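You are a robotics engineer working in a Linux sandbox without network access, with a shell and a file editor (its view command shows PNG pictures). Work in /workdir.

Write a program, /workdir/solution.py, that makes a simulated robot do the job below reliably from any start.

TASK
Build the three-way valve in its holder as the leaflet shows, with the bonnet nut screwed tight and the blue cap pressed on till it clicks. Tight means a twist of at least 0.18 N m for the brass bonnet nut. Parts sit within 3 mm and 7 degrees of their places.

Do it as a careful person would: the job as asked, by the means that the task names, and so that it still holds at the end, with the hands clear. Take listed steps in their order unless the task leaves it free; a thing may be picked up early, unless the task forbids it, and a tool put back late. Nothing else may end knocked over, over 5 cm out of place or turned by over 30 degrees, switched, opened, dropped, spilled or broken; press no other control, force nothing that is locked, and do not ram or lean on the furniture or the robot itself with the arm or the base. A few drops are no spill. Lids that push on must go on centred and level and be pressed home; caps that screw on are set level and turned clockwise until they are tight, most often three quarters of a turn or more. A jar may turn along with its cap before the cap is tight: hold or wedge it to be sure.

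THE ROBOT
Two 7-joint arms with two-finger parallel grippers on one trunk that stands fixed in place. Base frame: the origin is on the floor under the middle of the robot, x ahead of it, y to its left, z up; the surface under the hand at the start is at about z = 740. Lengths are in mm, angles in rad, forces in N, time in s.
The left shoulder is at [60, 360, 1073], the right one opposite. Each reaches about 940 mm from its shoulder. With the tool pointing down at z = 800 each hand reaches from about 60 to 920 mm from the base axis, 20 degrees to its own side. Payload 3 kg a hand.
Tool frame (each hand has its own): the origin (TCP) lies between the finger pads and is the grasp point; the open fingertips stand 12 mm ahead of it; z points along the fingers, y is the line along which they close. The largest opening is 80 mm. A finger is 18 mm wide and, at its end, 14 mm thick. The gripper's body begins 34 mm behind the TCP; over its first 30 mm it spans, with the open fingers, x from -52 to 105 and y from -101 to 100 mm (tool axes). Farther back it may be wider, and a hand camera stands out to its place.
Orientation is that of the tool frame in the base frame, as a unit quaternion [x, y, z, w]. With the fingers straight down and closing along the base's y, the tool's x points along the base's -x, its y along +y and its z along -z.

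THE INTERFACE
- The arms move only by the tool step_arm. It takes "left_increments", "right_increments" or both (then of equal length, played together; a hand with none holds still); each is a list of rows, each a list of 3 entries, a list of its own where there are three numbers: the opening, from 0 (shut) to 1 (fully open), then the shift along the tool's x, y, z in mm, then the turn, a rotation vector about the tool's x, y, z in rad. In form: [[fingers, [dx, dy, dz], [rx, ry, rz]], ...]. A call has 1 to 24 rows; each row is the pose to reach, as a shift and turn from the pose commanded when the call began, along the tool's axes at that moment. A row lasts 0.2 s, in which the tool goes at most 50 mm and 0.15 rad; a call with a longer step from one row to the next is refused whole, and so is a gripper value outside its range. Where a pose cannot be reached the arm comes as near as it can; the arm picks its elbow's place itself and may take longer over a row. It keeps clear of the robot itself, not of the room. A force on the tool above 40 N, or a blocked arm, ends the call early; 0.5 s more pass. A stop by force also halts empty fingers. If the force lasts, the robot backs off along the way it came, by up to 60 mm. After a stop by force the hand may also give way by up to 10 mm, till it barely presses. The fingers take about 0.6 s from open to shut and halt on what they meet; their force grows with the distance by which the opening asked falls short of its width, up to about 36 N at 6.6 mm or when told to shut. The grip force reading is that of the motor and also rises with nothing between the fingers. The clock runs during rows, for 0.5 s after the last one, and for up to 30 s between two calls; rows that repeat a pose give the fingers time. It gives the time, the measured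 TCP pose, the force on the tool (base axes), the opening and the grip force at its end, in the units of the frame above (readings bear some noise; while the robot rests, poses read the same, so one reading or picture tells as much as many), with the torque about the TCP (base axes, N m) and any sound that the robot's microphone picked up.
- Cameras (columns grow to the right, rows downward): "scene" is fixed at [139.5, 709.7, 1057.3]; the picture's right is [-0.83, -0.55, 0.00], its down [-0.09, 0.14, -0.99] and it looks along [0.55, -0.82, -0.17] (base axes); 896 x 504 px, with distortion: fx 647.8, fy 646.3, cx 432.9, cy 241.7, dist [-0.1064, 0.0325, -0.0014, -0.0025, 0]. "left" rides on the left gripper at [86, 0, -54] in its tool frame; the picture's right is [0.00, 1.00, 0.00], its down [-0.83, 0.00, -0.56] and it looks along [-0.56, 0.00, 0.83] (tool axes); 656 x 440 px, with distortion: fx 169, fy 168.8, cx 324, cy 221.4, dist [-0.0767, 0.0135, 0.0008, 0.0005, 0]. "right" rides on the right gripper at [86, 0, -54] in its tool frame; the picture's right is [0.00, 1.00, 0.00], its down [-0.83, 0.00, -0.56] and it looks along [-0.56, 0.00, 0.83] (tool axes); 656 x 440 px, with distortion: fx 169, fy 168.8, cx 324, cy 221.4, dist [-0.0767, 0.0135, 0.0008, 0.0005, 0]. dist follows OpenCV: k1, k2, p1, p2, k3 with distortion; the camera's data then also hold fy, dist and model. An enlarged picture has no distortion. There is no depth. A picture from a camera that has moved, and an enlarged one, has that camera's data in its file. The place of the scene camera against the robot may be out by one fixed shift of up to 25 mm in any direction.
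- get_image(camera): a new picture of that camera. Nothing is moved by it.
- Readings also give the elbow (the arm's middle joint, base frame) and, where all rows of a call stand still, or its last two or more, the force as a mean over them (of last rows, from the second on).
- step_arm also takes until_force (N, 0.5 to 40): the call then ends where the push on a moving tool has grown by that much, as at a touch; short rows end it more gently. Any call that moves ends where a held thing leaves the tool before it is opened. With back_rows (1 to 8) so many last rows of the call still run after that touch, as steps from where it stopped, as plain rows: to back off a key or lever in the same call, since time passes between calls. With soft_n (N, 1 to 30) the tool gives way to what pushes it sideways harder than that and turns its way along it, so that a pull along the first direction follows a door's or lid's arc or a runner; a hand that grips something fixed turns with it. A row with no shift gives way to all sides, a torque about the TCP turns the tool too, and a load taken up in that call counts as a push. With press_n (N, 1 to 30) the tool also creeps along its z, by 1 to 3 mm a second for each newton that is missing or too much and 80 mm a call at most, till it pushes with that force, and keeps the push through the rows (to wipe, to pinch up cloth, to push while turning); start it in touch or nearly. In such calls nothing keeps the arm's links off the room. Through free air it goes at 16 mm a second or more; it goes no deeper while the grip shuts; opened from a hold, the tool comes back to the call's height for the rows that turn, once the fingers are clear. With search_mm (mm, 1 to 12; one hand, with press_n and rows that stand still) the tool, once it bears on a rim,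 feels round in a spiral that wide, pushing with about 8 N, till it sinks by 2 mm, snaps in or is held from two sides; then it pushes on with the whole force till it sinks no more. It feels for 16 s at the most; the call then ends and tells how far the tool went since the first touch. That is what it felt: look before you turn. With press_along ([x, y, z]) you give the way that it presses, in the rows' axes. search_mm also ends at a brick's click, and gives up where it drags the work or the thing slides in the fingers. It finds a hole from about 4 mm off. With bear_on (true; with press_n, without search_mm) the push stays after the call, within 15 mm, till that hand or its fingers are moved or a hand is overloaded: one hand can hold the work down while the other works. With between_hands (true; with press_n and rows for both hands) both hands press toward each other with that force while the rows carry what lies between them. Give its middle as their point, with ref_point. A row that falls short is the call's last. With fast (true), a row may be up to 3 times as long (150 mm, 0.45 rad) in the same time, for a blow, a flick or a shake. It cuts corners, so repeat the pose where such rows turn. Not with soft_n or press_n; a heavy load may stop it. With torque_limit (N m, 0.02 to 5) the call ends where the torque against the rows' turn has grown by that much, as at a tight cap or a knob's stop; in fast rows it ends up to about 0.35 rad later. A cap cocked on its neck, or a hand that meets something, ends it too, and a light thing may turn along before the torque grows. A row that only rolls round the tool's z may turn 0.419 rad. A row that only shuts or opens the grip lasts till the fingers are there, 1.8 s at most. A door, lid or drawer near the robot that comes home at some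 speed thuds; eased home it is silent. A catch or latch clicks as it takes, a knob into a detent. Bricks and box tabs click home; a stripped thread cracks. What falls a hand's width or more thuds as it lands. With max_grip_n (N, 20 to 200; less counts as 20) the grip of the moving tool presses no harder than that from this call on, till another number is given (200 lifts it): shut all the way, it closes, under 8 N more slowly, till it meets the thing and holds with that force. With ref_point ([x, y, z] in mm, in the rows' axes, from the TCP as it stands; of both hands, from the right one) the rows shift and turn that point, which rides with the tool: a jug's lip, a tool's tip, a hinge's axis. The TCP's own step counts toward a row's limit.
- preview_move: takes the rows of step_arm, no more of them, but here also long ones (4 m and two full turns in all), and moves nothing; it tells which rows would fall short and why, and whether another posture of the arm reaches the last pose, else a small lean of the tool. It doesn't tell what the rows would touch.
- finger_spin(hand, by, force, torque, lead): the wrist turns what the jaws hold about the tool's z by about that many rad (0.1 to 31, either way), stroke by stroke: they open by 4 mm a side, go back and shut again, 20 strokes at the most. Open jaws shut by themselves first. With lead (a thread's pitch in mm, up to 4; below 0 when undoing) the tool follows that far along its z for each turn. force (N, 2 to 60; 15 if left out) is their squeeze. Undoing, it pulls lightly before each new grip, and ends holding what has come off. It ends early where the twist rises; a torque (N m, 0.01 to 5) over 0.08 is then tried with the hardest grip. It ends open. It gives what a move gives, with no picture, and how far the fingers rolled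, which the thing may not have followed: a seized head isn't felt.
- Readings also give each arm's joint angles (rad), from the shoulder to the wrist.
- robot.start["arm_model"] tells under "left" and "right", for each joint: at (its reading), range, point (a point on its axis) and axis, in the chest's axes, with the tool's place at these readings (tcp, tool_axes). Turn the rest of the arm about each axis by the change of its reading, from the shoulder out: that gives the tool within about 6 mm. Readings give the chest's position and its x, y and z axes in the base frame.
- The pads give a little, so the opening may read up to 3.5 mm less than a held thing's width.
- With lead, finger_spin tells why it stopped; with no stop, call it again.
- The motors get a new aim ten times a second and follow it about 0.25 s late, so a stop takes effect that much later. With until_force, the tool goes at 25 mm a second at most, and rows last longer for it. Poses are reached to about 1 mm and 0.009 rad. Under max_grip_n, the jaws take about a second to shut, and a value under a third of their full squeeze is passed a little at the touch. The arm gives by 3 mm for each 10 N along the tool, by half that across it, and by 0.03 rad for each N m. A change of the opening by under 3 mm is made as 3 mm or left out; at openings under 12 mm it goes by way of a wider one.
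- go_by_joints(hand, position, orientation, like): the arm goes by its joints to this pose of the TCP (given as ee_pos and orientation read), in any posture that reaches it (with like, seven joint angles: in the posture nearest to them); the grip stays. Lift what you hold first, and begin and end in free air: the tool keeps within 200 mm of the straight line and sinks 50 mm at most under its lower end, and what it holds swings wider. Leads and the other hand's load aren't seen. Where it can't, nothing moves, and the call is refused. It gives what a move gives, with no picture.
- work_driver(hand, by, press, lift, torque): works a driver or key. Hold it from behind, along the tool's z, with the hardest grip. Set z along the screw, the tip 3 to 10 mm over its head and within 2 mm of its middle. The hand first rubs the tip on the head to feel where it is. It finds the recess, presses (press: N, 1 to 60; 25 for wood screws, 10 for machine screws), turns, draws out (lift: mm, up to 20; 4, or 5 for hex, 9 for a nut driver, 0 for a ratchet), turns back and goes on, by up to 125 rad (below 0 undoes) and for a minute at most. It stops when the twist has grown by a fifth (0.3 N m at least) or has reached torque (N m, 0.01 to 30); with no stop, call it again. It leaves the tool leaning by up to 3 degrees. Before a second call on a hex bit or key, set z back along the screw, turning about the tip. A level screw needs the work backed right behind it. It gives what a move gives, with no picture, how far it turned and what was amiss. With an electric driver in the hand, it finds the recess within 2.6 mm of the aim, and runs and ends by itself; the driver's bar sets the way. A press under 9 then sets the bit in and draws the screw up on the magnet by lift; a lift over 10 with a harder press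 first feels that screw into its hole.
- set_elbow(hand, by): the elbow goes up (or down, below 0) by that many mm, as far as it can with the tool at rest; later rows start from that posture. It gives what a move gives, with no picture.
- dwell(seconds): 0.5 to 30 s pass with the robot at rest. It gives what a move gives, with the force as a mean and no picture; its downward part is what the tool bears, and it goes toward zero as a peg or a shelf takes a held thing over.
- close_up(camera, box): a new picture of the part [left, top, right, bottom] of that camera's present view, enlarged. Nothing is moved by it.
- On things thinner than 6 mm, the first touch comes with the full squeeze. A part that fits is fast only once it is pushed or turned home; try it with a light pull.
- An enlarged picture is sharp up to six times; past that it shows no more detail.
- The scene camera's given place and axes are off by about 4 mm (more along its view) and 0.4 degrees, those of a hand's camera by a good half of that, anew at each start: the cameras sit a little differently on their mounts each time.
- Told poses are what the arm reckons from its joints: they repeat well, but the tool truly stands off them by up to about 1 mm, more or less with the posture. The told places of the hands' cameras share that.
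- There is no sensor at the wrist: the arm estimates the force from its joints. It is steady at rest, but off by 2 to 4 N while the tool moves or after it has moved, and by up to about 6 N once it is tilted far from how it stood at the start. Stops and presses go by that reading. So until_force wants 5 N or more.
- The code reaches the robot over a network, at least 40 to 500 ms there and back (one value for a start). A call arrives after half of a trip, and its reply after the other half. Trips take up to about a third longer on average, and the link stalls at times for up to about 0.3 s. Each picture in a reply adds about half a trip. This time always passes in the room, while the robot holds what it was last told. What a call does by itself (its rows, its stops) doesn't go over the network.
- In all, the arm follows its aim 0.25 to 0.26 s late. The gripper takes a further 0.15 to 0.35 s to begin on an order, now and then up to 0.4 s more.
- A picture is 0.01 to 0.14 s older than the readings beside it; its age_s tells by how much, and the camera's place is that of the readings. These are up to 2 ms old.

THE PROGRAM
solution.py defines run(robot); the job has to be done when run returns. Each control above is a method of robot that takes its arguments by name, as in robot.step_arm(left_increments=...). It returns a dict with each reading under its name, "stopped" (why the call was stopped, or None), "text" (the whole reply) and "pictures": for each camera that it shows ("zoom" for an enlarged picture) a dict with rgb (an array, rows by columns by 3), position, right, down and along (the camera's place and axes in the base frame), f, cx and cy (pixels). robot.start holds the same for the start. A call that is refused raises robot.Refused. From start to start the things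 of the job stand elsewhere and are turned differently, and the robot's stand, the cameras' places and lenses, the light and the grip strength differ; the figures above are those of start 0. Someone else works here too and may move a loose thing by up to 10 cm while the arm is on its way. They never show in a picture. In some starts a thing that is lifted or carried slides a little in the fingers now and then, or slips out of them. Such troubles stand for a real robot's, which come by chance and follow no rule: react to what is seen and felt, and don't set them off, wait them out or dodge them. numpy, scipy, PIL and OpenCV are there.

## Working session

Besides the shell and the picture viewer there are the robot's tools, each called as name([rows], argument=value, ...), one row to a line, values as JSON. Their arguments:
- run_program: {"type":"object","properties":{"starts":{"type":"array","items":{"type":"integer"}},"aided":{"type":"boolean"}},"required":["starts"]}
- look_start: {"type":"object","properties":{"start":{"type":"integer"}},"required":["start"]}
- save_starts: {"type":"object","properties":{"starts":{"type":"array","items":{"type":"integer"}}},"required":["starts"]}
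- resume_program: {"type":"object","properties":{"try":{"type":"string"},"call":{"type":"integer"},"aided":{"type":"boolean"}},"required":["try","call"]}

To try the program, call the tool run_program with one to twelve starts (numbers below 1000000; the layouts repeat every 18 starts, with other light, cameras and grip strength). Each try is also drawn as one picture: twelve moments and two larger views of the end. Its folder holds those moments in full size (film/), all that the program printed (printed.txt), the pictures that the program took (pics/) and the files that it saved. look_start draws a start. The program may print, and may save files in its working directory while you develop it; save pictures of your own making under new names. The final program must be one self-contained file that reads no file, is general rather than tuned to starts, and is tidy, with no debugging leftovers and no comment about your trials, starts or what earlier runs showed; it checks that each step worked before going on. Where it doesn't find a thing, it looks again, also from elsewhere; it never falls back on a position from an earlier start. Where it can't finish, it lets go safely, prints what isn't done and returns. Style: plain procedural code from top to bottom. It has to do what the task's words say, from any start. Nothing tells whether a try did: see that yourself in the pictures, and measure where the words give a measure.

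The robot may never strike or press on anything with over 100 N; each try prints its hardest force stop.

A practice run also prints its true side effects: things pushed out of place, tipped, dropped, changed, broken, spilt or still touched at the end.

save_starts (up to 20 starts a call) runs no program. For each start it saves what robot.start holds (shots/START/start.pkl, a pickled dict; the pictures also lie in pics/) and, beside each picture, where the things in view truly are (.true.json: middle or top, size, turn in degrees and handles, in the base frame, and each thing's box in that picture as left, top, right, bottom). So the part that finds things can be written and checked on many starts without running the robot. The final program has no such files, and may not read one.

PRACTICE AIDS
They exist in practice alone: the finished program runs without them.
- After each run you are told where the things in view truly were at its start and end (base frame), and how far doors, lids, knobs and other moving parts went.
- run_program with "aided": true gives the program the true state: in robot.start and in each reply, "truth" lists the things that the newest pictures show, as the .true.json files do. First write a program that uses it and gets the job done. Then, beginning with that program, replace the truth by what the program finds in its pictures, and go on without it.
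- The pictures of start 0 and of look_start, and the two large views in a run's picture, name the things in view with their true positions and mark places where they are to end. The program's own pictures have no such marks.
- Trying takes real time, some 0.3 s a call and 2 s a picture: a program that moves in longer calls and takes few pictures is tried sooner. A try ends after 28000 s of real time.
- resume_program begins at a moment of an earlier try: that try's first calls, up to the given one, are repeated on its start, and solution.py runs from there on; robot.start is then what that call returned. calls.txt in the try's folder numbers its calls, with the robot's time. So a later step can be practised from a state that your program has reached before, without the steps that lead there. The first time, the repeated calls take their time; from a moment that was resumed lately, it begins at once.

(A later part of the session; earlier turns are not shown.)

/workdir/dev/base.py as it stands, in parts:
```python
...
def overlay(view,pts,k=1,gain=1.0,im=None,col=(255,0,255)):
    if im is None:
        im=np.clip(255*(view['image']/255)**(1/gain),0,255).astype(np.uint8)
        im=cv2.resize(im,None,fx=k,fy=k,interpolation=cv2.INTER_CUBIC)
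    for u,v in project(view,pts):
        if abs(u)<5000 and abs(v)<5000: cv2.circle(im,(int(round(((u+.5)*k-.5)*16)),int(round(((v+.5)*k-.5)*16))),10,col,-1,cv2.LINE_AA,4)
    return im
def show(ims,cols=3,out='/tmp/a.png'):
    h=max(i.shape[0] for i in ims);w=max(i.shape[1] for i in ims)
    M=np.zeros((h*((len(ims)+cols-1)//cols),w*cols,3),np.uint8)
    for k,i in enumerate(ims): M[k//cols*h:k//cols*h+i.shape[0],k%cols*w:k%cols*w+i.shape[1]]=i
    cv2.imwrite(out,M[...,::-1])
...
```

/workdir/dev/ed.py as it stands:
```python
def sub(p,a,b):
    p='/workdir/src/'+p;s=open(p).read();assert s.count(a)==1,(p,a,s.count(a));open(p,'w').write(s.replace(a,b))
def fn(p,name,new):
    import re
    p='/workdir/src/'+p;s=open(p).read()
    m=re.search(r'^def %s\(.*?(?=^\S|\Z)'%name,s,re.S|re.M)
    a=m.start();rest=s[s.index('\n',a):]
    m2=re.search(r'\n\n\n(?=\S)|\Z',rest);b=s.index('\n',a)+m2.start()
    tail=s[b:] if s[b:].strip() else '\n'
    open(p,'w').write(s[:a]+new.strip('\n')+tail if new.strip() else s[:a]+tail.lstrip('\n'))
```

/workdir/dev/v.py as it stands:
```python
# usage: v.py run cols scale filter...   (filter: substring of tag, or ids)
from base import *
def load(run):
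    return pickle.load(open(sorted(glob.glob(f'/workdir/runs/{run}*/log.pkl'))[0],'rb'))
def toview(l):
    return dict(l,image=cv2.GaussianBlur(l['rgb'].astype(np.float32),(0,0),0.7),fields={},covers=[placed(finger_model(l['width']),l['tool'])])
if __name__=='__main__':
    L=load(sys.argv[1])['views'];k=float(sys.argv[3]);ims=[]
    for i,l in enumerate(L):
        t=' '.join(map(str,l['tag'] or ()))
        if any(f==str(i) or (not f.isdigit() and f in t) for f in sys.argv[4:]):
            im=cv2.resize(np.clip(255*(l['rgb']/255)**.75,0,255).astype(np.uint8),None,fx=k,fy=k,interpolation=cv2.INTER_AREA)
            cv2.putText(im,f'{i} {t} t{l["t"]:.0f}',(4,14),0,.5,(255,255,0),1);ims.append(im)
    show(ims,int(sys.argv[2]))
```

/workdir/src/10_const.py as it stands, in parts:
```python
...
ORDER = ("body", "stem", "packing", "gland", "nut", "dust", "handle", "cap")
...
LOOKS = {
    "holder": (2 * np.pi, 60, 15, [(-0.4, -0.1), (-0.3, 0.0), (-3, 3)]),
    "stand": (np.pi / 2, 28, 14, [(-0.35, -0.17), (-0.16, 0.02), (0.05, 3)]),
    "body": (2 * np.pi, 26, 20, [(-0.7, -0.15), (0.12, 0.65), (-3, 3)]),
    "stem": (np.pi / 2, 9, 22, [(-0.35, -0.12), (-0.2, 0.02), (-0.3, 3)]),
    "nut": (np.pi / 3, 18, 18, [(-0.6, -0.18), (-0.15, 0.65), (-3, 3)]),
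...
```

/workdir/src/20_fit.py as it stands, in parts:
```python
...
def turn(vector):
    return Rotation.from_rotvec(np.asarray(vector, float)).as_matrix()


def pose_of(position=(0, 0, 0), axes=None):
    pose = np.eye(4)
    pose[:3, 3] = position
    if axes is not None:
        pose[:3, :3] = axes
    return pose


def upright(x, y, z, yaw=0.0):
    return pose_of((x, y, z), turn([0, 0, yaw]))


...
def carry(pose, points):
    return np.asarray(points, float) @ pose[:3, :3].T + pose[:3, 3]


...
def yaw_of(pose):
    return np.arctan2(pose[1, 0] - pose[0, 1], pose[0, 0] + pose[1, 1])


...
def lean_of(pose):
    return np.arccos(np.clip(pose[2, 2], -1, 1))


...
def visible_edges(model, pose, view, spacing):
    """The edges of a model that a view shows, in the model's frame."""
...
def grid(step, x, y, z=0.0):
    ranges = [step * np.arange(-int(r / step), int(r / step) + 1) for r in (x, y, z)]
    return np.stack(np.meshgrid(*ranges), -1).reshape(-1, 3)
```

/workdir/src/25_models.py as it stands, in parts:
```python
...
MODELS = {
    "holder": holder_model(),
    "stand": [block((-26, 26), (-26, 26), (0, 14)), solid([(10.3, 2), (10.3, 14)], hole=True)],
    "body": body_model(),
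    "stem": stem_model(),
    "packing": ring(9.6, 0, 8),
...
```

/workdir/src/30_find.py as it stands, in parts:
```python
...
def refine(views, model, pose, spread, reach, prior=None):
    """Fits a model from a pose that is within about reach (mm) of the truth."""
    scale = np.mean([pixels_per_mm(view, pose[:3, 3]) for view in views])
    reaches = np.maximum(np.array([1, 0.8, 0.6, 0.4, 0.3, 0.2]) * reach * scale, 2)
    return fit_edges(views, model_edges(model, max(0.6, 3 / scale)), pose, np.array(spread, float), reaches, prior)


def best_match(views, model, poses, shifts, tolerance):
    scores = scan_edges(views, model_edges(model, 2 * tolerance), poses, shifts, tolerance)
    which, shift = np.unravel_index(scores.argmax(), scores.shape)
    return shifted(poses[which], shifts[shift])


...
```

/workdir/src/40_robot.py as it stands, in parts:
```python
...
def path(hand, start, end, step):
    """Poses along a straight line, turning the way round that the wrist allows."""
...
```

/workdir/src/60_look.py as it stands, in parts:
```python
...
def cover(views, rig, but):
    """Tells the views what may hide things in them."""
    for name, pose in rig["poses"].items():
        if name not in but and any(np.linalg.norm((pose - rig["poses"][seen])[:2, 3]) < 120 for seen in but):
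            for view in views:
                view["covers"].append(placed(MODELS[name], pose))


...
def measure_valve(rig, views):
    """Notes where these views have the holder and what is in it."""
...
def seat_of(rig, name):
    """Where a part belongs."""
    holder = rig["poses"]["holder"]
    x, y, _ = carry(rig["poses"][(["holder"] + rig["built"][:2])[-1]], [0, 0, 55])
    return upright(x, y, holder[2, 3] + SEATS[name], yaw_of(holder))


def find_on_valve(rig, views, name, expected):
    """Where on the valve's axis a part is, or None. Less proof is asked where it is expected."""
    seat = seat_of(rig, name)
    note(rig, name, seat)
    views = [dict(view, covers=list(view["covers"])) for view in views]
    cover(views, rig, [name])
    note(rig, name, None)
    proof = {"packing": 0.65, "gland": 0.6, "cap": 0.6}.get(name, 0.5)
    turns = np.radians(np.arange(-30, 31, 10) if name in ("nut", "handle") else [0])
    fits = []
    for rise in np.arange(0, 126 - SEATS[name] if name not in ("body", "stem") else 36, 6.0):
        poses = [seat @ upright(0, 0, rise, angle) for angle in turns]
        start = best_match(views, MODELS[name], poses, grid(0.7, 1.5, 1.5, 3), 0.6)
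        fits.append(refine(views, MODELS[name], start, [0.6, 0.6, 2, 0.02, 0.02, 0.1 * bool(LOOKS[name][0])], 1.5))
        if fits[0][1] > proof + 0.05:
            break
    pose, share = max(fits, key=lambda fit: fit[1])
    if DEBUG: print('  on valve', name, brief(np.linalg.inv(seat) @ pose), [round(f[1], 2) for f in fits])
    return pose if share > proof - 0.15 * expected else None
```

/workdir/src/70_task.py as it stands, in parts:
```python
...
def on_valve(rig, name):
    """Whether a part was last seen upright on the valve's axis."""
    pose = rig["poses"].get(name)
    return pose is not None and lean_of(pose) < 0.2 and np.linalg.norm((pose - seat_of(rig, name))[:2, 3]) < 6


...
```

```bash
cd /workdir; cat src/30_find.py src/40_robot.py
```

```text
# ---------------------------------------------------------------- finding things

def tones(view):
    """The picture's colours against that of the table."""
    if "tones" not in view:
        logs = np.log(view["image"] + 6)
        both = np.dstack([logs[..., 1] - logs[..., 0], logs[..., 1] - logs[..., 2], logs.mean(2)])
        spots = both[::4, ::4].reshape(-1, 3)
        green = spots[(spots[:, 0] > 0.17) & (spots[:, 0] < 0.5) & (spots[:, 1] > 0.02) & (spots[:, 1] < 0.25)]
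        view["tones"] = both - (np.median(green, 0) if len(green) > 200 else np.array([0.29, 0.12, 4.6], np.float32))
    return view["tones"]


def coloured(view, ranges):
    low, high = np.array(ranges, float).T
    return cv2.inRange(tones(view), low, high).astype(np.float32) / 255


def cells_near(point, radius):
    return np.hypot(MAP_X - point[0], MAP_Y - point[1]) < radius


def cells_under(points):
    cells = np.round((points[..., :2] - [MAP_X[0, 0], MAP_Y[0, 0]]) / CELL).astype(int)
    return tuple(np.clip(cells, 0, np.array(MAP_X.shape) - 1).T)


def on_map(view, marks, height):
    """Marks in a view, taken to the cells of the map as things of this height; 0 where the view shows nothing."""
    cells = [[0, CELL, MAP_X[0, 0]], [CELL, 0, MAP_Y[0, 0]], [0, 0, TABLE + height], [0, 0, 1]]
    return cv2.warpPerspective(marks, lens_of(view)[:3] @ cells, MAP_X.shape[::-1],
                               flags=cv2.INTER_LINEAR | cv2.WARP_INVERSE_MAP)


def bare_table(views):
    bare = np.any([on_map(view, coloured(view, TABLE_COLOUR), 0) > 0.5 for view in views], 0)
    return ndimage.binary_opening(bare, np.ones((3, 3)))


def wider_than(cells, size, margin=0):
    """Those of the cells that belong to a patch of at least this size (mm)."""
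    count = 2 * int(size / CELL / 2) + 1
    return ndimage.maximum_filter(ndimage.minimum_filter(cells, count, mode="nearest"), count + 2 * int(margin / CELL))


def furniture_heights(bare):
    """The heights of large things: the leaflet rises steeply from its near edge, and a wall may end the table."""
    large = wider_than(~np.pad(bare, 80, "edge"), 70)
    labels, _ = ndimage.label(large)
    areas = np.bincount(labels.ravel()) * CELL ** 2
    large = (large & (areas[labels] > 35000))[80:-80, 80:-80] & (np.cumsum(bare, 0) > 20)
    depth = np.cumsum(large, 0) * CELL
    heights = large * np.minimum(5 + 2 * ndimage.maximum_filter1d(depth, 41, 1), 270)
    return np.where(bare.sum(0) < 20, 270, heights)


def open_table(bare, furniture):
    """The cells where loose things can be."""
    closed = ndimage.minimum_filter(ndimage.maximum_filter(bare, 25), 25, mode="constant")
    return ndimage.minimum_filter(ndimage.binary_fill_holes(closed) & (furniture == 0), 9)


def colour_peaks(views, name, allowed, level):
    """The likeliest places of a thing by its colour and size, each with the middle of its patch of colour."""
    _, radius, height, ranges = LOOKS[name]
    seen, hits, cells = 0, 0, MAP_CELLS + [0, 0, level]
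    for view in views:
        green, tinted = coloured(view, TABLE_COLOUR), coloured(view, ranges)
        shown, green, tinted = (on_map(view, marks, level + height) for marks in (np.ones_like(green), green, tinted))
        larger = wider_than(ndimage.maximum_filter((shown > 0.99) & (green < 0.5), 3), 3 * radius + 15, 2)
        seen, hits = seen + shown * ~larger, hits + tinted * ~larger
    share = (hits / np.maximum(seen, 1)).astype(np.float32)
    blurred = [cv2.GaussianBlur(share, (0, 0), k * radius / CELL) for k in (0.6, 1.3)]
    score = (blurred[0] - blurred[1]) * allowed
    peaks = np.flatnonzero((score == ndimage.maximum_filter(score, int(2 * radius / CELL))) & (score > 0.04))
    places = cells.reshape(-1, 3)[peaks[np.argsort(-score.flat[peaks])][:5]]
    around = 0.75 * np.ptp(OUTLINES[name], axis=0).max()
    return [(place, np.average(cells, (0, 1), share * allowed * cells_near(place, around) + 1e-9)) for place in places]


def model_edges(model, spacing):
    return lambda view, pose: visible_edges(model, pose, view, spacing)


def refine(views, model, pose, spread, reach, prior=None):
    """Fits a model from a pose that is within about reach (mm) of the truth."""
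    scale = np.mean([pixels_per_mm(view, pose[:3, 3]) for view in views])
    reaches = np.maximum(np.array([1, 0.8, 0.6, 0.4, 0.3, 0.2]) * reach * scale, 2)
    return fit_edges(views, model_edges(model, max(0.6, 3 / scale)), pose, np.array(spread, float), reaches, prior)


def best_match(views, model, poses, shifts, tolerance):
    scores = scan_edges(views, model_edges(model, 2 * tolerance), poses, shifts, tolerance)
    which, shift = np.unravel_index(scores.argmax(), scores.shape)
    return shifted(poses[which], shifts[shift])


def showing(views, point):
    """The three sharpest of the views that show a point."""
    views = [view for view in views if in_picture(view, project(view, point), 12)
             and not any(hidden(cover, point[None], view["pose"][:3, 3])[0] for cover in view["covers"])]
    return sorted(views, key=lambda view: -pixels_per_mm(view, point))[:3]


def share_of(marks, region):
    return marks[region].sum() / max(region.sum(), 1)


def silhouette(view, pieces):
    """The pixels that these convex sets of points cover."""
    covered = np.zeros(view["image"].shape[:2], np.uint8)
    for points in pieces:
        cv2.fillConvexPoly(covered, cv2.convexHull(np.int32(project(view, points) + 0.5)), 1)
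    return covered


def filling(views, name, pose):
    """How well a thing's outline is filled, up to 1: with its own colour, not the table's, and none spilling over."""
    scores = []
    for view in views:
        outside = 1 - silhouette(view, [carry(pose, points) for points in PIECES[name]])
        away = cv2.distanceTransform(outside, cv2.DIST_L2, 3) / pixels_per_mm(view, pose[:3, 3])
        own, matt = coloured(view, LOOKS[name][3]), 1 - MIRRORING.get(name, 0)
        within, near, far = away == 0, (away > 1) & (away < 6), (away > 14) & (away < 20)
        gaps = matt * share_of(coloured(view, TABLE_COLOUR), within)
        lack = max(1 - share_of(own, within) / (0.1 + 0.25 * matt), 0)
        scores.append(max(1 - gaps - 0.7 * lack - max(share_of(own, near) - share_of(own, far), 0), 0))
    return np.mean(scores)


def match_resting(views, name, poses, span, tolerance):
    """The best fit of a thing that rests within a span (mm) of one of these poses, and its quality up to 1."""
    start = best_match(views, MODELS[name], poses, grid(tolerance, span, span), tolerance)
    rocking = 0 if abs(start[2, 2]) > 0.999 else 0.06
    spread = [9, 9, 0.5, rocking, rocking, 0.3 * (len(poses) > 1)]
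    pose, share = refine(views, MODELS[name], start, spread, 2.3 * tolerance)
    return pose, (share + filling(views, name, pose)) / 2


def search(views, name, allowed, level=0.0):
    """The matches of a thing in these views, each as a pose and its quality, the best first."""
    _, radius, height, _ = LOOKS[name]
    fits = []
    for peak, centre in colour_peaks(views, name, allowed, level):
        near = showing(views, peak + [0, 0, height])
        for tumble in UPRIGHT + TUMBLES.get(name, []) if near else []:
            point = centre if tumble[1] or name == "body" else peak
            span = 18 if name == "stem" and tumble[1] else min(3 + 0.45 * radius, 14)
            fits.append(match_resting(near, name, rest_poses(name, tumble, point), span, 0.6 + max(radius, span) / 30))
            if DEBUG and fits[-1][1] < .66 and fits[-1][1] > .5: print('   ', name, tumble, point[:2], fits[-1][0][:3, 3].round(1), round(fits[-1][1], 2))
            if not tumble[1] and fits[-1][1] > GOOD_MATCH:
                break
        if any(quality > GOOD_MATCH for _, quality in fits):
            break
    return sorted(fits, key=lambda fit: -fit[1] - 0.03 * fit[0][2, 2])
# ---------------------------------------------------------------- moving

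class Trouble(Exception):
    """Something that keeps the job from going on."""


class Lost(Trouble):
    """A thing that isn't found anywhere."""


def tool_pose(position, yaw, tilt=0.0):
    """The hand pointing down; at yaw 0 its camera is toward the robot, and a tilt above 0 lowers the camera."""
    return pose_of(position, turn([0, 0, yaw]) @ DOWN @ turn([0, -tilt, 0]))


def tool_yaw(pose):
    return np.arctan2(-pose[0, 1], pose[1, 1])


def other(hand):
    return "right" if hand == "left" else "left"


def shoulder(hand):
    return np.array([60.0, 360.0 * SIDE[hand], 1073.0])


def bearing(hand, pose):
    x, y, _ = carry(pose, [0, 0, -100]) - shoulder(hand)
    return np.arctan2(y, x)


def wrist_turn(hand, pose):
    """How far the last joint stands from the middle of its range."""
    return wrap(tool_yaw(pose) - bearing(hand, pose) + SIDE[hand] * np.pi / 4)


def wrist(hand, pose):
    """Where the wrist is, from the shoulder."""
    flange = carry(pose, [0, 0, -207]) - shoulder(hand)
    return flange - 88 * unit(flange - (flange @ pose[:3, 2]) * pose[:3, 2])


def stretch(hand, pose):
    return np.linalg.norm(wrist(hand, pose))


def wrist_bend(hand, pose):
    """By how much the tool points more steeply down than the forearm."""
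    x, y, z = wrist(hand, pose)
    length = min(stretch(hand, pose), UPPER_ARM + FOREARM - 1)
    forearm = np.arccos((FOREARM ** 2 + length ** 2 - UPPER_ARM ** 2) / (2 * FOREARM * length)) + 0.21
    return np.arctan2(-pose[2, 2], pose[:2, 2] @ unit(np.array([x, y]))) - forearm - np.arctan2(-z, np.hypot(x, y))


def reachable(hand, pose):
    """Whether an arm gets to a pose without turning its wrist over or coming near the other, parked one."""
    twist = abs(wrist_turn(hand, pose))
    apart = np.linalg.norm((carry(pose, [0, 0, -100]) - PARKING[other(hand)])[:2])
    return (230 < stretch(hand, pose) < REACH and apart > 300
            and twist < 2.55 and wrist_bend(hand, pose) > 0.3 * max(twist, 1) - 0.55)


def measured(rig, hand):
    reading = rig["reading"]
    return pose_of(reading[hand + "_ee_pos"], Rotation.from_quat(reading[hand + "_orientation"]).as_matrix())


def width(rig, hand):
    return rig["reading"][hand + "_width"]


def drift(rig, hand):
    """How far the upper arm is rolled out of the posture in which the elbow stands upright."""
    return abs(rig["reading"][hand + "_joint angles"][2])


def play(rig, hand, poses, **options):
    """Leads a hand through the poses, a row for each. Returns why it was stopped, or None."""
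    for first in range(0, len(poses), 24):
        back = np.linalg.inv(rig["aim"][hand])
        steps = [back @ pose for pose in poses[first:first + 24]]
        rows = [[rig["opening"][hand] / 80, step[:3, 3].tolist(),
                 Rotation.from_matrix(step[:3, :3]).as_rotvec().tolist()] for step in steps]
        reading = rig["reading"] = rig["robot"].step_arm(**{hand + "_increments": rows}, **options)
        rig["aim"][hand] = rig["aim"][hand] @ steps[-1]
        rig["heard"] += str(reading.get("heard", ""))
        if DEBUG: log_move(rig, hand, options)
        stopped = reading["stopped"] or ("out of reach" if "out of reach" in reading["text"] else None)
        if stopped or "press_n" in options:
            rig["aim"][hand] = shifted(measured(rig, hand), rig["offset"][hand])
        if "was blocked" in reading["text"] or "leant on" in reading["text"]:
            rig["bumps"] += 1
            rig["reading"] = rig["robot"].set_elbow(hand=hand, by=200)
            raise Trouble(f"the {hand} arm has met something")
        if rig["held"][hand] and (width(rig, hand) < 2 or "left the tool" in reading["text"]):
            name, rig["held"][hand] = rig["held"][hand][0], None
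            raise Trouble(f"the {name} has slipped out of the hand")
        if stopped:
            return stopped
    return None


def path(hand, start, end, step):
    """Poses along a straight line, turning the way round that the wrist allows."""
    swing = wrist_turn(hand, end) + bearing(hand, end) - wrist_turn(hand, start) - bearing(hand, start)
    rest = Rotation.from_matrix(turn([0, 0, -swing]) @ end[:3, :3] @ start[:3, :3].T).as_rotvec()
    shift = end[:3, 3] - start[:3, 3]
    count = int(max(np.linalg.norm(shift) / step, (abs(swing) + np.linalg.norm(rest)) / 0.14)) + 1
    return [pose_of(start[:3, 3] + k * shift, turn([0, 0, k * swing]) @ turn(k * rest) @ start[:3, :3])
            for k in np.arange(1, count + 1) / count]


def route(rig, hand, stations, step):
    poses = [rig["aim"][hand]]
    for station in stations:
        poses += path(hand, poses[-1], station, step) if not np.allclose(station, poses[-1]) else []
    return poses[1:] or poses


def move(rig, hand, *stations, step=35.0, settle=3):
    """Moves a hand through free air by way of these poses."""
    poses = route(rig, hand, stations, step)
    stopped = play(rig, hand, poses + poses[-1:] * settle)
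    if stopped:
        raise Trouble(f"the {hand} arm was stopped on its way ({stopped})")


def feel(rig, hand, *stations, force, step=2.0):
    """Moves a hand slowly by way of these poses till it touches something. Tells whether it did."""
    return play(rig, hand, route(rig, hand, stations, step), until_force=force) is not None


def raise_elbow(rig, hand):
    """Keeps the forearm of a tilted hand off the table."""
    if rig["aim"][hand][2, 2] > -0.95:
        rig["reading"] = rig["robot"].set_elbow(hand=hand, by=120)
        if DEBUG: print('  elbow', rig['reading'][hand + '_joint angles'], (measured(rig, hand) - rig['aim'][hand])[:3, 3].round(1), extra(rig['reading']))


def at_height(pose, z):
    return shifted(pose, [0, 0, z - pose[2, 3]])


def set_opening(rig, hand, opening, **options):
    rig["opening"][hand] = float(opening)
    play(rig, hand, [rig["aim"][hand]] * 3, **options)


# ---------------------------------------------------------------- looking

def camera_mount():
    c, s = np.cos(CAMERA_PITCH), np.sin(CAMERA_PITCH)
    return pose_of(CAMERA_PLACE, np.array([[0, 1, 0], [-c, 0, -s], [-s, 0, c]]).T)


def finger_model(opening):
    """The fingers in the tool frame, a little larger than they are."""
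    return [block((-x, x), sorted(side * (opening / 2 + np.array(y))), z) for side in (-1, 1)
            for x, y, z in ((9.3, (-0.2, 15), (-8, 12.3)), (11, (3, 28), (-40, -8)))]


def picture(rig, hand, box):
    """An enlarged picture as a view. It also tells where the hand is more finely than the readings do."""
    shot = rig["robot"].close_up(camera=hand, box=[float(edge) for edge in box])["pictures"]["zoom"]
    axes = Rotation.from_matrix(np.stack([shot["right"], shot["down"], shot["along"]], 1)).as_matrix()
    tool = rig["aim"][hand] = pose_of(shot["position"], axes) @ np.linalg.inv(camera_mount())
    rig["offset"][hand] = (tool - measured(rig, hand))[:3, 3]
    view = {"pose": tool @ rig["mount"][hand], "f": shot["f"], "centre": np.array([shot["cx"], shot["cy"]]),
            "image": cv2.GaussianBlur(shot["rgb"].astype(np.float32), (0, 0), 0.7),
            "tool": tool, "width": width(rig, hand), "covers": [placed(finger_model(width(rig, hand)), tool)]}
    if DEBUG: log_view(rig, hand, view, shot)
    return view


def look_at(rig, hand, point, radius):
    """A view that takes in a ball about a point."""
    local = carry(np.linalg.inv(rig["aim"][hand] @ rig["mount"][hand]), point)
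    ball = local + radius * unit(grid(1, 1, 1, 1) + 1e-9)
    flat = ball[:, :2] / np.maximum(ball[:, 2:], 20)
    square = np.minimum((flat ** 2).sum(1, keepdims=True), 4)
    pixels = LENS_F * flat * (1 + LENS_BEND[0] * square + LENS_BEND[1] * square ** 2) + LENS_CENTRE
    size = PICTURE * np.clip((np.ptp(pixels, axis=0) / PICTURE).max(), 1 / 6, 0.6)
    corner = np.clip((pixels.min(0) + pixels.max(0) - size) / 2, 0, PICTURE - size)
    return picture(rig, hand, [*corner, *(corner + size)])


def finger_edges(view, pose):
    lines = np.concatenate([(FINGER_LINES + [0, view["width"] / 2, 0]) * [1, side, 1] for side in (-1, 1)])
    points, tangents = along_lines(lines, 0.6)
    shown = in_picture(view, project(view, carry(pose, points)), 3)
    return points[shown], tangents[shown]


def calibrate(rig, hand):
    """Finds how a hand's camera sits on its mount from the pictures of its fingers."""
    views = []
    for opening, columns in ((8, [324]), (80, [235, 413])):
        set_opening(rig, hand, opening)
        set_opening(rig, hand, opening)
        views += [dict(picture(rig, hand, [u - 55, 252, u + 55, 326]), pose=camera_mount()) for u in columns]
    shifts = grid(0.8, 10, 6, 12)
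    scores = scan_edges(views, finger_edges, [np.eye(4)], shifts, 0.5)[0]
    fits = []
    for _ in range(4):
        best = shifts[scores.argmax()]
        scores[np.linalg.norm(shifts - best, axis=1) < 2.5] = -1
        fits.append(fit_edges(views, finger_edges, pose_of(best), np.array([9, 9, 9, 0.003, 0.003, 0.003]),
                              [8, 6, 4, 3, 2, 2]))
    fingers, share = max(fits, key=lambda fit: fit[1])
    if DEBUG: print('calib', hand, fingers[:3, 3].round(1), round(share, 2))
    rig["mount"][hand] = np.linalg.inv(fingers) @ camera_mount()
    return share > 0.6
```

```bash
cd /workdir; cat src/50_plan.py; cat dev/x_over.py; cat dev/mk.sh; cat dev/sum.sh
```

```text
# ---------------------------------------------------------------- keeping track of the table

def heights_of(name, pose):
    """The map of a thing's heights over the table."""
    heights = np.zeros(MAP_X.shape)
    near = cells_near(pose[:3, 3], 95)
    levels = np.arange(1, top_of(name, pose) - TABLE + 3, 2.0)
    points = np.stack(np.broadcast_arrays(MAP_X[near, None], MAP_Y[near, None], TABLE + levels), -1)
    filled = inside(placed([part for part in MODELS[name] if not part["hole"]], pose), points, -1.0)
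    heights[near] = (filled * (levels + 1)).max(1)
    return heights


def note(rig, name, pose):
    """Remembers where a thing is; None for one that is in the hand or lost."""
    rig["poses"].pop(name, None)
    rig["heights"].pop(name, None)
    if pose is not None:
        rig["poses"][name], rig["heights"][name] = pose, heights_of(name, pose)


def obstacles(rig, but=None):
    return np.max([rig["furniture"]] + [heights for name, heights in rig["heights"].items() if name != but], 0)


# ---------------------------------------------------------------- planning

def hand_points(opening):
    """Points on the underside of the fingers, the gripper's body and its camera, in the tool frame."""
    boxes = [((-9, 9), side * (opening / 2 + np.array(y)), (z, z)) for side in (-1, 1)
             for y, z in (((0, 15), 12), ((0, 28), -10))]
    boxes += [((-21, 21), (-102, 102), (-34, -34)), ((-50, 50), (-35, 35), (-40, -40)),
              ((-26, -26), (-102, 102), (-95, -60)), ((26, 26), (-102, 102), (-95, -60)),
              ((52, 96), (-24, 24), (-50, -50)), ((112, 112), (-24, 24), (-75, -66))]
    ranges = [[np.linspace(low, high, int(abs(high - low) / 4) + 1) for low, high in box] for box in boxes]
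    return np.vstack([np.stack(np.meshgrid(*axes), -1).reshape(-1, 3) for axes in ranges])


def loaded_points(rig, hand):
    """The points of a hand as it is now, and of what it holds."""
    points = hand_points(max(rig["opening"][hand], width(rig, hand)))
    if rig["held"][hand] is None:
        return points
    name, held = rig["held"][hand]
    return np.vstack([points, carry(held, OUTLINES[name])])


def with_wrist(hand, pose, points):
    """A hand's points at a pose, and points under the wrist, which comes low when the hand is tilted."""
    discs = ((carry(pose, [0, 0, -170]), 50, 45), (shoulder(hand) + wrist(hand, pose), 90, 62))
    return np.vstack([carry(pose, points)] + [centre + grid(6, r, r) - [0, 0, drop] for centre, r, drop in discs])


def margins(heights):
    """The obstacles grown by more and more, each with the margin that this gives."""
    return [(margin, ndimage.maximum_filter(heights, 2 * int(margin / CELL) + 1)) for margin in (2, 6, 12, 20)]


def clearance(grown, points):
    """By about how many mm these points keep off the obstacles. Beside the map there may be a wall."""
    cells, kept = cells_under(points), 0
    for margin, heights in grown if np.abs(points[:, 1]).max() < MAP_Y.max() else []:
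        below = heights[cells]
        if (points[:, 2] - TABLE < below + np.where(below > 0, 3 + margin / 4, 0.3)).any():
            break
        kept = margin
    return kept


def within_reach(hand, pose):
    inward = -unit(wrist(hand, pose) * [1, 1, 0])
    return shifted(pose, 1.1 * max(stretch(hand, pose) - REACH, 0) * inward)


def travel(rig, hand, target):
    """Goes to a pose through free air, over whatever is in the way. A load is carried low."""
    start = rig["aim"][hand]
    poses = [within_reach(hand, pose) for pose in [start] + path(hand, start, target, 25)]
    along = np.linspace(0, np.linalg.norm((target - start)[:2, 3]), len(poses))
    loaded = rig["held"][hand] is not None
    least = 28 if loaded or along[-1] < 130 else 100
    floor = TABLE + np.maximum(ndimage.maximum_filter(obstacles(rig), 17) + 12, least)
    points = loaded_points(rig, hand)
    heights = np.array([pose[2, 3] for pose in poses])
    needed = heights + [(floor[cells_under(spots)] - spots[:, 2]).max()
                        for spots in (with_wrist(hand, pose, points) for pose in poses)]
    if loaded:
        heights[1:-1] = heights.min()
    heights = (np.maximum(heights, needed) - 1.5 * np.abs(along - along[:, None])).max(1)
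    move(rig, hand, *map(at_height, poses, heights), target)


def go_high(rig, hand, position):
    """Takes a hand to a place high over the table and stands its elbow upright, from where it drifts in working."""
    travel(rig, hand, tool_pose(position, 0))
    if drift(rig, hand) > 0.2:
        if DEBUG: print('  posture', hand, position, rig['reading'][hand + '_joint angles'])
        swing = -SIDE[hand] * bearing(hand, rig["aim"][hand])
        like = [swing, (position[0] - 560) / 300, 0, rig["reading"][hand + "_joint angles"][3], 0, 1, swing]
        rig["reading"] = rig["robot"].go_by_joints(hand=hand, position=[float(value) for value in position],
                                                   orientation=[0, 1, 0, 0], like=[float(angle) for angle in like])
        rig["aim"][hand] = shifted(measured(rig, hand), rig["offset"][hand])
        if DEBUG: print('       ->', rig['reading'][hand + '_joint angles'])


def step_back(rig, hand):
    go_high(rig, hand, (640, 300 * SIDE[hand], 1000))


def park(rig, hand):
    if rig["aim"][hand][2, 3] < 980:
        step_back(rig, hand)
    if np.linalg.norm(rig["aim"][hand][:3, 3] - PARKING[hand]) > 20:
        go_high(rig, hand, PARKING[hand])
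    return True


def take_turn(rig, hand):
    """Gets the other arm out of the way, and this one into a good posture."""
    park(rig, other(hand))
    if drift(rig, hand) > 0.6:
        step_back(rig, hand)


def free_pose(rig, hand, poses):
    """The first of these poses that a hand reaches with room to spare, or None."""
    grown, points = margins(obstacles(rig)), loaded_points(rig, hand)
    return next((pose for pose in poses
                 if reachable(hand, pose) and clearance(grown, with_wrist(hand, pose, points)) >= 12), None)


def grasp_poses(name, pose, slide):
    """Ways to grip a part as it rests: the tool's pose, the part's pose in the hand, its width there and a skew.

    A bar that is gripped askew turns square to the jaws as they close. With slide (mm), the pads grip off their middle.
    """
    grips = [(point, heading_of(pose[:, axis]) + angle, size, skew) for point, axis, size in BARS[name]
             for angle in (0, np.pi) for skew in SKEWS if abs(pose[2, axis]) < 0.8 and pose[2, 2] < 0.8]
    if abs(pose[2, 2]) >= 0.8:
        height, turns = GRIPS[name]
        grips += [((0, 0, height), heading_of(pose[:, 0]) + np.radians(angle), size, 0) for angle, size in turns]
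    for tilt in TILTS:
        lowest = ground_of(name, pose) + 12 * np.cos(tilt) + 9 * abs(np.sin(tilt)) + 0.9
        for point, yaw, size, skew in grips:
            grasps = [tool_pose(carry(pose, point), angle, tilt) @ pose_of([slide, 0, -8]) for angle in (yaw, yaw + skew)]
            square, grasp = [at_height(grasp, max(grasp[2, 3], lowest)) for grasp in grasps]
            yield grasp, np.linalg.inv(square) @ pose, size, skew


def drawn_back(pose, by=30):
    return pose @ pose_of([0, 0, -by])


def fouls(name, pose, grasp, opening):
    """Whether the open hand would meet a part on its way to a grasp."""
    points = np.vstack([carry(drawn_back(grasp, by), hand_points(opening)) for by in range(0, 31, 6)])
    return inside(placed(MODELS[name], pose), points, -2.0).any()


def best_grip(rig, name, grasps, drawback):
    pose, options = rig["poses"][name], []
    for grasp, held, size, skew in grasps:
        for hand in HANDS:
            if reachable(hand, grasp) and reachable(hand, drawn_back(grasp)):
                grip = {"hand": hand, "grasp": grasp, "held": held, "size": size}
                strain = abs(wrap(tool_yaw(grasp) - bearing(hand, grasp))) + max(stretch(hand, grasp) - 660, 0) / 15
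                span = (size + 18 * abs(np.sin(skew))) / np.cos(skew)
                options.append((drawback(grip) + strain + 14 * abs(skew), grip, span))
    level = ground_of(name, pose) - TABLE
    over = obstacles(rig, name) - level
    grown = margins(over * (over > 3.5))
    best, best_cost = None, np.inf
    for base, grip, span in sorted(options, key=lambda option: option[0]):
        for spare in (22, 11) if base + 3 < best_cost else ():
            opening = min(span + spare, 80)
            room = clearance(grown, with_wrist(grip["hand"], grip["grasp"], hand_points(opening)) - [0, 0, level])
            cost = base + 60 / max(room, 1) + (22 - spare) / 4
            if room and cost < best_cost and not fouls(name, pose, grip["grasp"], opening):
                best, best_cost = dict(grip, opening=opening), cost
    return best


def choose_grip(rig, name, drawback):
    """The best way to grip a part, or None. drawback(grip) tells how badly a grip serves later on."""
    grasps = [grasp_poses(name, rig["poses"][name], slide) for slide in (0, 4.5, -4.5)]
    return best_grip(rig, name, grasps[0], drawback) or best_grip(rig, name, [*grasps[1], *grasps[2]], drawback)


def resting_ways(name, held):
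    """Tool poses that have a held part on the ground at the origin, each after a cost: the least for upright."""
    tools = np.array([tool_pose((0, 0, 0), 0, tilt) for tilt in RESTING_TILTS])
    feet, hands = ((tools[:, 2, :3] @ points.T).min(1) for points in (carry(held, OUTLINES[name]), hand_points(20)))
    ways = []
    for tool, foot, gap in zip(tools, feet, np.maximum(feet - hands, 0)):
        lean = np.degrees(lean_of(tool @ held))
        cost = lean + (5 if name == "stem" else 1.3) * abs(wrap(lean, 90)) + gap + 100 * max(gap - 10, 0)
        ways.append((cost, shifted(tool, -middle(name, tool @ held) * [1, 1, 0] - [0, 0, foot - gap])))
    return sorted(ways, key=lambda way: way[0])


def resting_goals(rig, hand):
    """Tool poses that leave a held part at rest on a free spot; those first that leave it most nearly upright."""
    name, held = rig["held"][hand]
    now, heights = rig["aim"][hand], obstacles(rig)
    room = np.minimum(ndimage.distance_transform_edt((heights == 0) & rig["table"]) * CELL - LOOKS[name][1],
                      0.5 * ndimage.distance_transform_edt(heights < 40) * CELL)[::10, ::10].ravel()
    spots = MAP_CELLS[::10, ::10, :2].reshape(-1, 2)
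    outward = spots - shoulder(hand)[:2]
    for _, tool in resting_ways(name, held):
        rising = (tool @ held)[2, 2]
        distance, leeway = (580, 180) if rising > 0.7 else (470, 70)
        off = np.abs(np.linalg.norm(outward, axis=1) - distance) - leeway
        cost = np.linalg.norm(spots - now[:2, 3], axis=1) + 12 * np.maximum(65 - room, 0) + 20 * np.maximum(off, 0)
        for spot in [spot for spot in np.argsort(cost)[:300] if room[spot] > 25]:
            if -0.95 < rising < 0.7:
                yaws = [heading_of(outward[spot]) - heading_of((tool @ held)[:, 2])]
            else:
                yaws = tool_yaw(now) + np.radians([0, 30, -30, 60, -60, 120, -120, 180])
            for yaw in yaws:
                yield upright(*spots[spot], TABLE, yaw) @ tool
RNG = np.random.default_rng()
DROPPED = set()
plain_carry = carry_to_valve
def carry_to_valve(rig, hand, name):
    first = name not in DROPPED
    DROPPED.add(name)
    goal = plain_carry(rig, hand, name)
    if first and RNG.random() < (0.35 if name in ('body', 'stem') else 0.8):
        print('NOTE drop', name, 'over the stem', (rig['aim'][hand] - goal)[:3, 3].round(1))
        rig['held'][hand] = None
        set_opening(rig, hand, width(rig, hand) + 6)
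        raise Trouble('INJECTED drop')
    return goal
#!/bin/bash
# usage: mk.sh extra.py  -> dev build
cd /workdir; (for f in src/[1-8]*.py dev/debug.py "$@"; do cat $f; echo; echo; done) > solution.py; python3 -m py_compile solution.py
#!/bin/bash
# usage: sum.sh prefix -> the noteworthy lines of each run
for d in /workdir/runs/$1*; do echo "== $(basename $d)"; grep -E "Mishap|SLIP|WIDTH|Not done|built\.|Error|Traceback|searched|rocked|J5|survey|FETCH|NOTE|on valve|^round" $d/printed.txt | cut -c1-${2:-150}; done
```

```bash
cd /workdir/dev; export OMP_NUM_THREADS=1 OPENBLAS_NUM_THREADS=1; cat > c1.py <<'E'
from v import *
import time
def brief(P): return '%s yaw %.1f lean %.1f' % (P[:3, 3].round(1), np.degrees(yaw_of(P)), np.degrees(lean_of(P)))
D=load('037_start1');L=D['views']
ims=[]
for ids in ((117,118),(139,140),(161,162)):
    rig=dict(poses=dict(L[ids[1]+1]['poses']),built=list(ORDER[:-1]),heights={})
    rig['poses'].pop('cap',None)
    seat=seat_of(rig,'cap')
    views=[toview(L[i]) for i in ids]
    rig['poses']['cap']=seat
    cover(views,rig,['cap'])
    t=time.time()
    for spread in (0.02,0.1,0.3):
        start=best_match(views,MODELS['cap'],[seat@upright(0,0,3)],grid(.7,1.5,1.5,3),.6)
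        p,s=refine(views,MODELS['cap'],start,[.6,.6,2,spread,spread,0],1.5)
        print(ids,spread,brief(np.linalg.inv(seat)@p),round(s,2))
    poses=[seat@pose_of([0,0,7],turn([0,0,a])@turn([0,l,0])@turn([0,0,-a]))@pose_of([0,0,-4]) for l in (.17,.34) for a in np.arange(8)*np.pi/4]
    start=best_match(views,MODELS['cap'],poses,grid(.7,2,2,3),.6)
    p,s=refine(views,MODELS['cap'],start,[1,1,2,.1,.1,0],1.5)
    print('  leaning',brief(np.linalg.inv(seat)@p),round(s,2),time.time()-t)
    for v in views: ims.append(overlay(v,carry(p,visible_edges(MODELS['cap'],p,v,.8)[0]),0.6,1.3))
show(ims,3)
E
python3 c1.py
```

```text
(117, 118) 0.02 [-1.6 -1.2  2.7] yaw 0.0 lean 0.1 0.32
(117, 118) 0.1 [-1.8 -1.2  3. ] yaw 0.0 lean 2.9 0.35
(117, 118) 0.3 [-1.6 -1.2  3.1] yaw 0.0 lean 6.0 0.35
  leaning [-0.4  0.5  3.8] yaw -0.0 lean 25.0 0.81 0.924351692199707
(139, 140) 0.02 [-1.6 -1.3  3.1] yaw -0.0 lean 0.1 0.36
(139, 140) 0.1 [-1.4 -1.3  3.1] yaw 0.0 lean 2.1 0.38
(139, 140) 0.3 [-1.2 -1.2  3.1] yaw 0.0 lean 4.3 0.42
  leaning [0.1 0.4 3.9] yaw -0.1 lean 24.9 0.92 0.9442713260650635
(161, 162) 0.02 [-1.6 -1.3  3.1] yaw 0.0 lean 0.2 0.36
(161, 162) 0.1 [-1.4 -1.3  3.1] yaw 0.0 lean 3.2 0.43
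(161, 162) 0.3 [-1.2 -1.2  3.2] yaw 0.0 lean 5.3 0.46
  leaning [0.  0.3 3.8] yaw -0.1 lean 24.7 0.95 0.8210530281066895
```

```bash
cd /workdir; export OMP_NUM_THREADS=1 OPENBLAS_NUM_THREADS=1; python3 - <<'E'
import sys;sys.path.insert(0,'dev')
from ed import *
sub('src/60_look.py','''    turns = np.radians(np.arange(-30, 31, 10) if name in ("nut", "handle") else [0])
    fits = []
''','''    turns = np.outer(np.radians(np.arange(-30, 31, 10) if name in ("nut", "handle") else [0]), [0, 0, 1])
    leans = [0.35 * turn([0, 0, k * np.pi / 4])[0] for k in range(8) if name == "cap"]
    fits = []
''')
sub('src/60_look.py','''        poses = [seat @ upright(0, 0, rise, angle) for angle in turns]
        start = best_match(views, MODELS[name], poses, grid(0.7, 1.5, 1.5, 3), 0.6)
        fits.append(refine(views, MODELS[name], start, [0.6, 0.6, 2, 0.02, 0.02, 0.1 * bool(LOOKS[name][0])], 1.5))
''','''        poses = [seat @ pose_of([0, 0, rise], turn(vector)) for vector in [*turns, *leans]]
        start = best_match(views, MODELS[name], poses, grid(0.7, 1.5, 1.5, 3), 0.6)
        give = 0.02 + lean_of(start) / 4
        fits.append(refine(views, MODELS[name], start, [0.6, 0.6, 2, give, give, 0.1 * bool(LOOKS[name][0])], 1.5))
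''')
sub('src/70_task.py','''    """Whether a part was last seen upright on the valve's axis."""''','''    """Whether a part was last seen on the valve's axis, upright or cocked."""''')
sub('src/70_task.py','lean_of(pose) < 0.2 and np.linalg.norm((pose - seat_of','lean_of(pose) < 0.6 and np.linalg.norm((pose - seat_of')
E
cd dev; cat > c2.py <<'E'
from v import *
def brief(P): return '%s yaw %.1f lean %.1f' % (P[:3, 3].round(1), np.degrees(yaw_of(P)), np.degrees(lean_of(P)))
for d in sorted(glob.glob('/workdir/runs/03[3-7]*/log.pkl')):
    D=pickle.load(open(d,'rb'));L=D['views']
    ids=[i for i,l in enumerate(L) if l['tag']==('cap','after')]
    for a,b in zip(ids[::2],ids[1::2]):
        if b!=a+1: continue
        rig=dict(poses=dict(D['rig']['poses']),built=list(ORDER[:-1]),heights={})
        rig['poses'].pop('cap',None)
        if 'handle' not in rig['poses']: continue
        views=[toview(L[i]) for i in (a,b)]
        measure_valve(rig,views)
        p=find_on_valve(rig,views,'cap',False)
        print(d.split('/')[-2],a,None if p is None else brief(np.linalg.inv(seat_of(rig,'cap'))@p))
E
python3 c2.py; grep -n "" ../runs/037_start1/calls.txt | sed -n '325,345p'; python3 - <<'E'
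from v import *
D=load('037_start1');L=D['views']
print([ (i,round(l['t'])) for i,l in enumerate(L) if l['tag'] and l['tag'][0]=='cap'][-40:])
E
```

```text
033_start12 156 [ 0.1 -0.4  0.5] yaw 0.0 lean 0.2
033_start7 150 [-0.1 -0.1  0.2] yaw 0.0 lean 0.2
034_start47 113 [ 0.2 -0.   0.6] yaw 0.0 lean 0.2
034_start52 174 [-0.4  0.1  0.6] yaw 0.0 lean 0.2
035_start42 88 [0.6 0.6 0.8] yaw -0.0 lean 0.1
035_start43 89 [0.1 0.1 0.3] yaw -0.0 lean 0.1
035_start44 89 [ 0.4 -0.2  0.5] yaw 0.0 lean 0.1
035_start45 100 [-0.1  0.2  0.8] yaw 0.0 lean 0.2
035_start46 88 [-0.2 -0.3  0.1] yaw 0.0 lean 0.0
035_start48 89 None
036_start49 88 [0.1 0.2 0.7] yaw -0.0 lean 0.2
036_start50 109 [0.4 0.1 0.8] yaw -0.0 lean 0.1
036_start51 88 [ 0.3 -0.   0.5] yaw -0.0 lean 0.1
036_start53 88 [0.4 0.1 0.7] yaw 0.0 lean 0.1
036_start54 92 [0.4 0.2 0.5] yaw 0.0 lean 0.3
036_start55 96 [-0.   0.2  0.4] yaw -0.0 lean 0.1
037_start1 117 None
037_start1 139 None
037_start1 161 None
037_start3 140 [ 0.7 -0.1  1.7] yaw -0.0 lean 0.1
037_start3 142 [ 0.5 -0.2  0.7] yaw 0.0 lean 0.3
037_start4 101 [ 0.1 -0.5  1.6] yaw -0.0 lean 0.3
037_start4 103 [ 0.1 -0.4  0.4] yaw -0.0 lean 0.2
037_start5 97 [0.1 0.2 1.6] yaw -0.0 lean 0.3
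037_start5 99 [0.2 0.1 0.4] yaw -0.0 lean 0.2
037_start9 103 [-0.3 -0.2  1.6] yaw 0.0 lean 0.3
037_start9 105 [ 0.1 -0.2  0.4] yaw 0.0 lean 0.2
325:325 773.1 s close_up
326:326 776.6 s step_arm
327:327 778.2 s go_by_joints
328:328 783.0 s step_arm
329:329 783.4 s close_up
330:330 783.8 s close_up
331:331 784.3 s close_up
332:332 784.8 s close_up
333:333 788.6 s step_arm
334:334 788.9 s close_up
335:335 789.4 s close_up
336:336 789.9 s close_up
337:337 790.3 s close_up
338:338 797.3 s step_arm
339:339 797.6 s close_up
340:340 799.8 s step_arm
341:341 800.1 s close_up
342:342 806.6 s step_arm
343:343 810.5 s step_arm
344:344 816.1 s step_arm
345:345 817.2 s step_arm
[(26, 142), (27, 145), (28, 155), (29, 157), (93, 662), (94, 665), (95, 670), (96, 670), (97, 670), (98, 670), (99, 676), (100, 676), (101, 676), (102, 676), (103, 686), (104, 686), (105, 686), (106, 686), (107, 693), (108, 693), (109, 693), (110, 693), (111, 707), (112, 710), (113, 718), (114, 724), (115, 726), (116, 726), (117, 734), (118, 737), (139, 797), (140, 800), (161, 876), (162, 879)]Traceback (most recent call last):
  File "<stdin>", line 3, in <module>
  File "/workdir/dev/ed.py", line 2, in sub
    p='/workdir/src/'+p;s=open(p).read();assert s.count(a)==1,(p,a,s.count(a));open(p,'w').write(s.replace(a,b))
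                          ~~~~^^^
FileNotFoundError: [Errno 2] No such file or directory: '/workdir/src/src/60_look.py'
```

```bash
cd /workdir; export OMP_NUM_THREADS=1 OPENBLAS_NUM_THREADS=1; grep "on valve" runs/03[456]*/printed.txt | awk '{print $4, $NF}' | sort | awk '{a[$1]=a[$1]" "$2} END{for(k in a) print k, a[k]}'; python3 - <<'E'
import sys;sys.path.insert(0,'dev')
from ed import *
sub('60_look.py','''    turns = np.radians(np.arange(-30, 31, 10) if name in ("nut", "handle") else [0])
    fits = []
''','''    turns = np.outer(np.radians(np.arange(-30, 31, 10) if name in ("nut", "handle") else [0]), [0, 0, 1])
    leans = [0.35 * turn([0, 0, k * np.pi / 4])[0] for k in range(8) if name == "cap"]
    fits = []
''')
sub('60_look.py','''        poses = [seat @ upright(0, 0, rise, angle) for angle in turns]
        start = best_match(views, MODELS[name], poses, grid(0.7, 1.5, 1.5, 3), 0.6)
        fits.append(refine(views, MODELS[name], start, [0.6, 0.6, 2, 0.02, 0.02, 0.1 * bool(LOOKS[name][0])], 1.5))
''','''        poses = [seat @ pose_of([0, 0, rise], turn(vector)) for vector in [*turns, *leans]]
        start = best_match(views, MODELS[name], poses, grid(0.7, 1.5, 1.5, 3), 0.6)
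        give = 0.02 + lean_of(start) / 4
        fits.append(refine(views, MODELS[name], start, [0.6, 0.6, 2, give, give, 0.1 * bool(LOOKS[name][0])], 1.5))
''')
sub('70_task.py','''    """Whether a part was last seen upright on the valve's axis."""''','''    """Whether a part was last seen on the valve's axis, upright or cocked."""''')
sub('70_task.py','lean_of(pose) < 0.2 and np.linalg.norm((pose - seat_of','lean_of(pose) < 0.6 and np.linalg.norm((pose - seat_of')
E
cd dev; python3 c2.py; python3 v.py 035_start48 2 0.8 "cap after"
```

```text
gland  0.04] 0.07] 0.24] [0.68] [0.72] [0.74] [0.76] [0.76] [0.77] [0.79] [0.79] [0.81] [0.81] [0.82] [0.84] [0.84] [0.84]
cap  0.46] [0.85] [0.89] [0.89] [0.91] [0.92] [0.93] [0.93] [0.93] [0.94] [0.95] [0.95] [0.95] [0.96]
nut  0.26] [0.61] [0.68] [0.79] [0.86] [0.88] [0.88] [0.91] [0.91] [0.91] [0.92] [0.92] [0.9] [0.9] [0.9]
packing  0.27] 0.27] 0.3] [0.71] [0.72] [0.73] [0.76] [0.76] [0.78] [0.83] [0.83] [0.8] [0.8] [0.8]
body  [0.57] [0.58] [0.65] [0.66] [0.67] [0.67] [0.72] [0.72] [0.74] [0.75] [0.75] [0.75] [0.76] [0.7]
dust  [0.67] [0.68] [0.74] [0.76] [0.76] [0.76] [0.77] [0.78] [0.78] [0.79] [0.7] [0.81] [0.84] [0.8]
handle  [0.65] [0.69] [0.72] [0.73] [0.75] [0.75] [0.76] [0.78] [0.79] [0.7] [0.7] [0.82] [0.83] [0.83]
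stem  [0.56] [0.63] [0.66] [0.68] [0.68] [0.72] [0.74] [0.74] [0.74] [0.75] [0.77] [0.78] [0.78] [0.79]
033_start12 156 [ 0.1 -0.4  0.5] yaw 0.0 lean 0.2
033_start7 150 [-0.1 -0.1  0.2] yaw 0.0 lean 0.2
034_start47 113 [ 0.2 -0.   0.6] yaw 0.0 lean 0.2
034_start52 174 [-0.4  0.1  0.6] yaw 0.0 lean 0.2
035_start42 88 [0.6 0.6 0.8] yaw -0.0 lean 0.1
035_start43 89 [0.1 0.1 0.3] yaw -0.0 lean 0.1
035_start44 89 [ 0.4 -0.2  0.5] yaw 0.0 lean 0.1
035_start45 100 [-0.1  0.2  0.8] yaw 0.0 lean 0.2
035_start46 88 [-0.2 -0.3  0.1] yaw 0.0 lean 0.0
035_start48 89 None
036_start49 88 [0.1 0.2 0.7] yaw -0.0 lean 0.2
036_start50 109 [0.4 0.1 0.8] yaw -0.0 lean 0.1
036_start51 88 [ 0.3 -0.   0.5] yaw -0.0 lean 0.1
036_start53 88 [0.4 0.1 0.7] yaw 0.0 lean 0.1
036_start54 92 [0.4 0.2 0.5] yaw 0.0 lean 0.3
036_start55 96 [-0.   0.2  0.4] yaw -0.0 lean 0.1
037_start1 117 [-0.4  0.4  3.8] yaw -0.0 lean 24.6
037_start1 139 [0.  0.4 3.9] yaw -0.1 lean 24.7
037_start1 161 [-0.   0.3  3.8] yaw -0.1 lean 24.7
037_start3 140 [ 0.7 -0.1  1.7] yaw -0.0 lean 0.1
037_start3 142 [ 0.5 -0.2  0.7] yaw 0.0 lean 0.3
037_start4 101 [ 0.1 -0.5  1.6] yaw -0.0 lean 0.3
037_start4 103 [ 0.1 -0.4  0.4] yaw -0.0 lean 0.2
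037_start5 97 [0.1 0.2 1.6] yaw -0.0 lean 0.3
037_start5 99 [0.2 0.1 0.4] yaw -0.0 lean 0.2
037_start9 103 [-0.3 -0.2  1.6] yaw 0.0 lean 0.3
037_start9 105 [ 0.1 -0.2  0.4] yaw 0.0 lean 0.2
```

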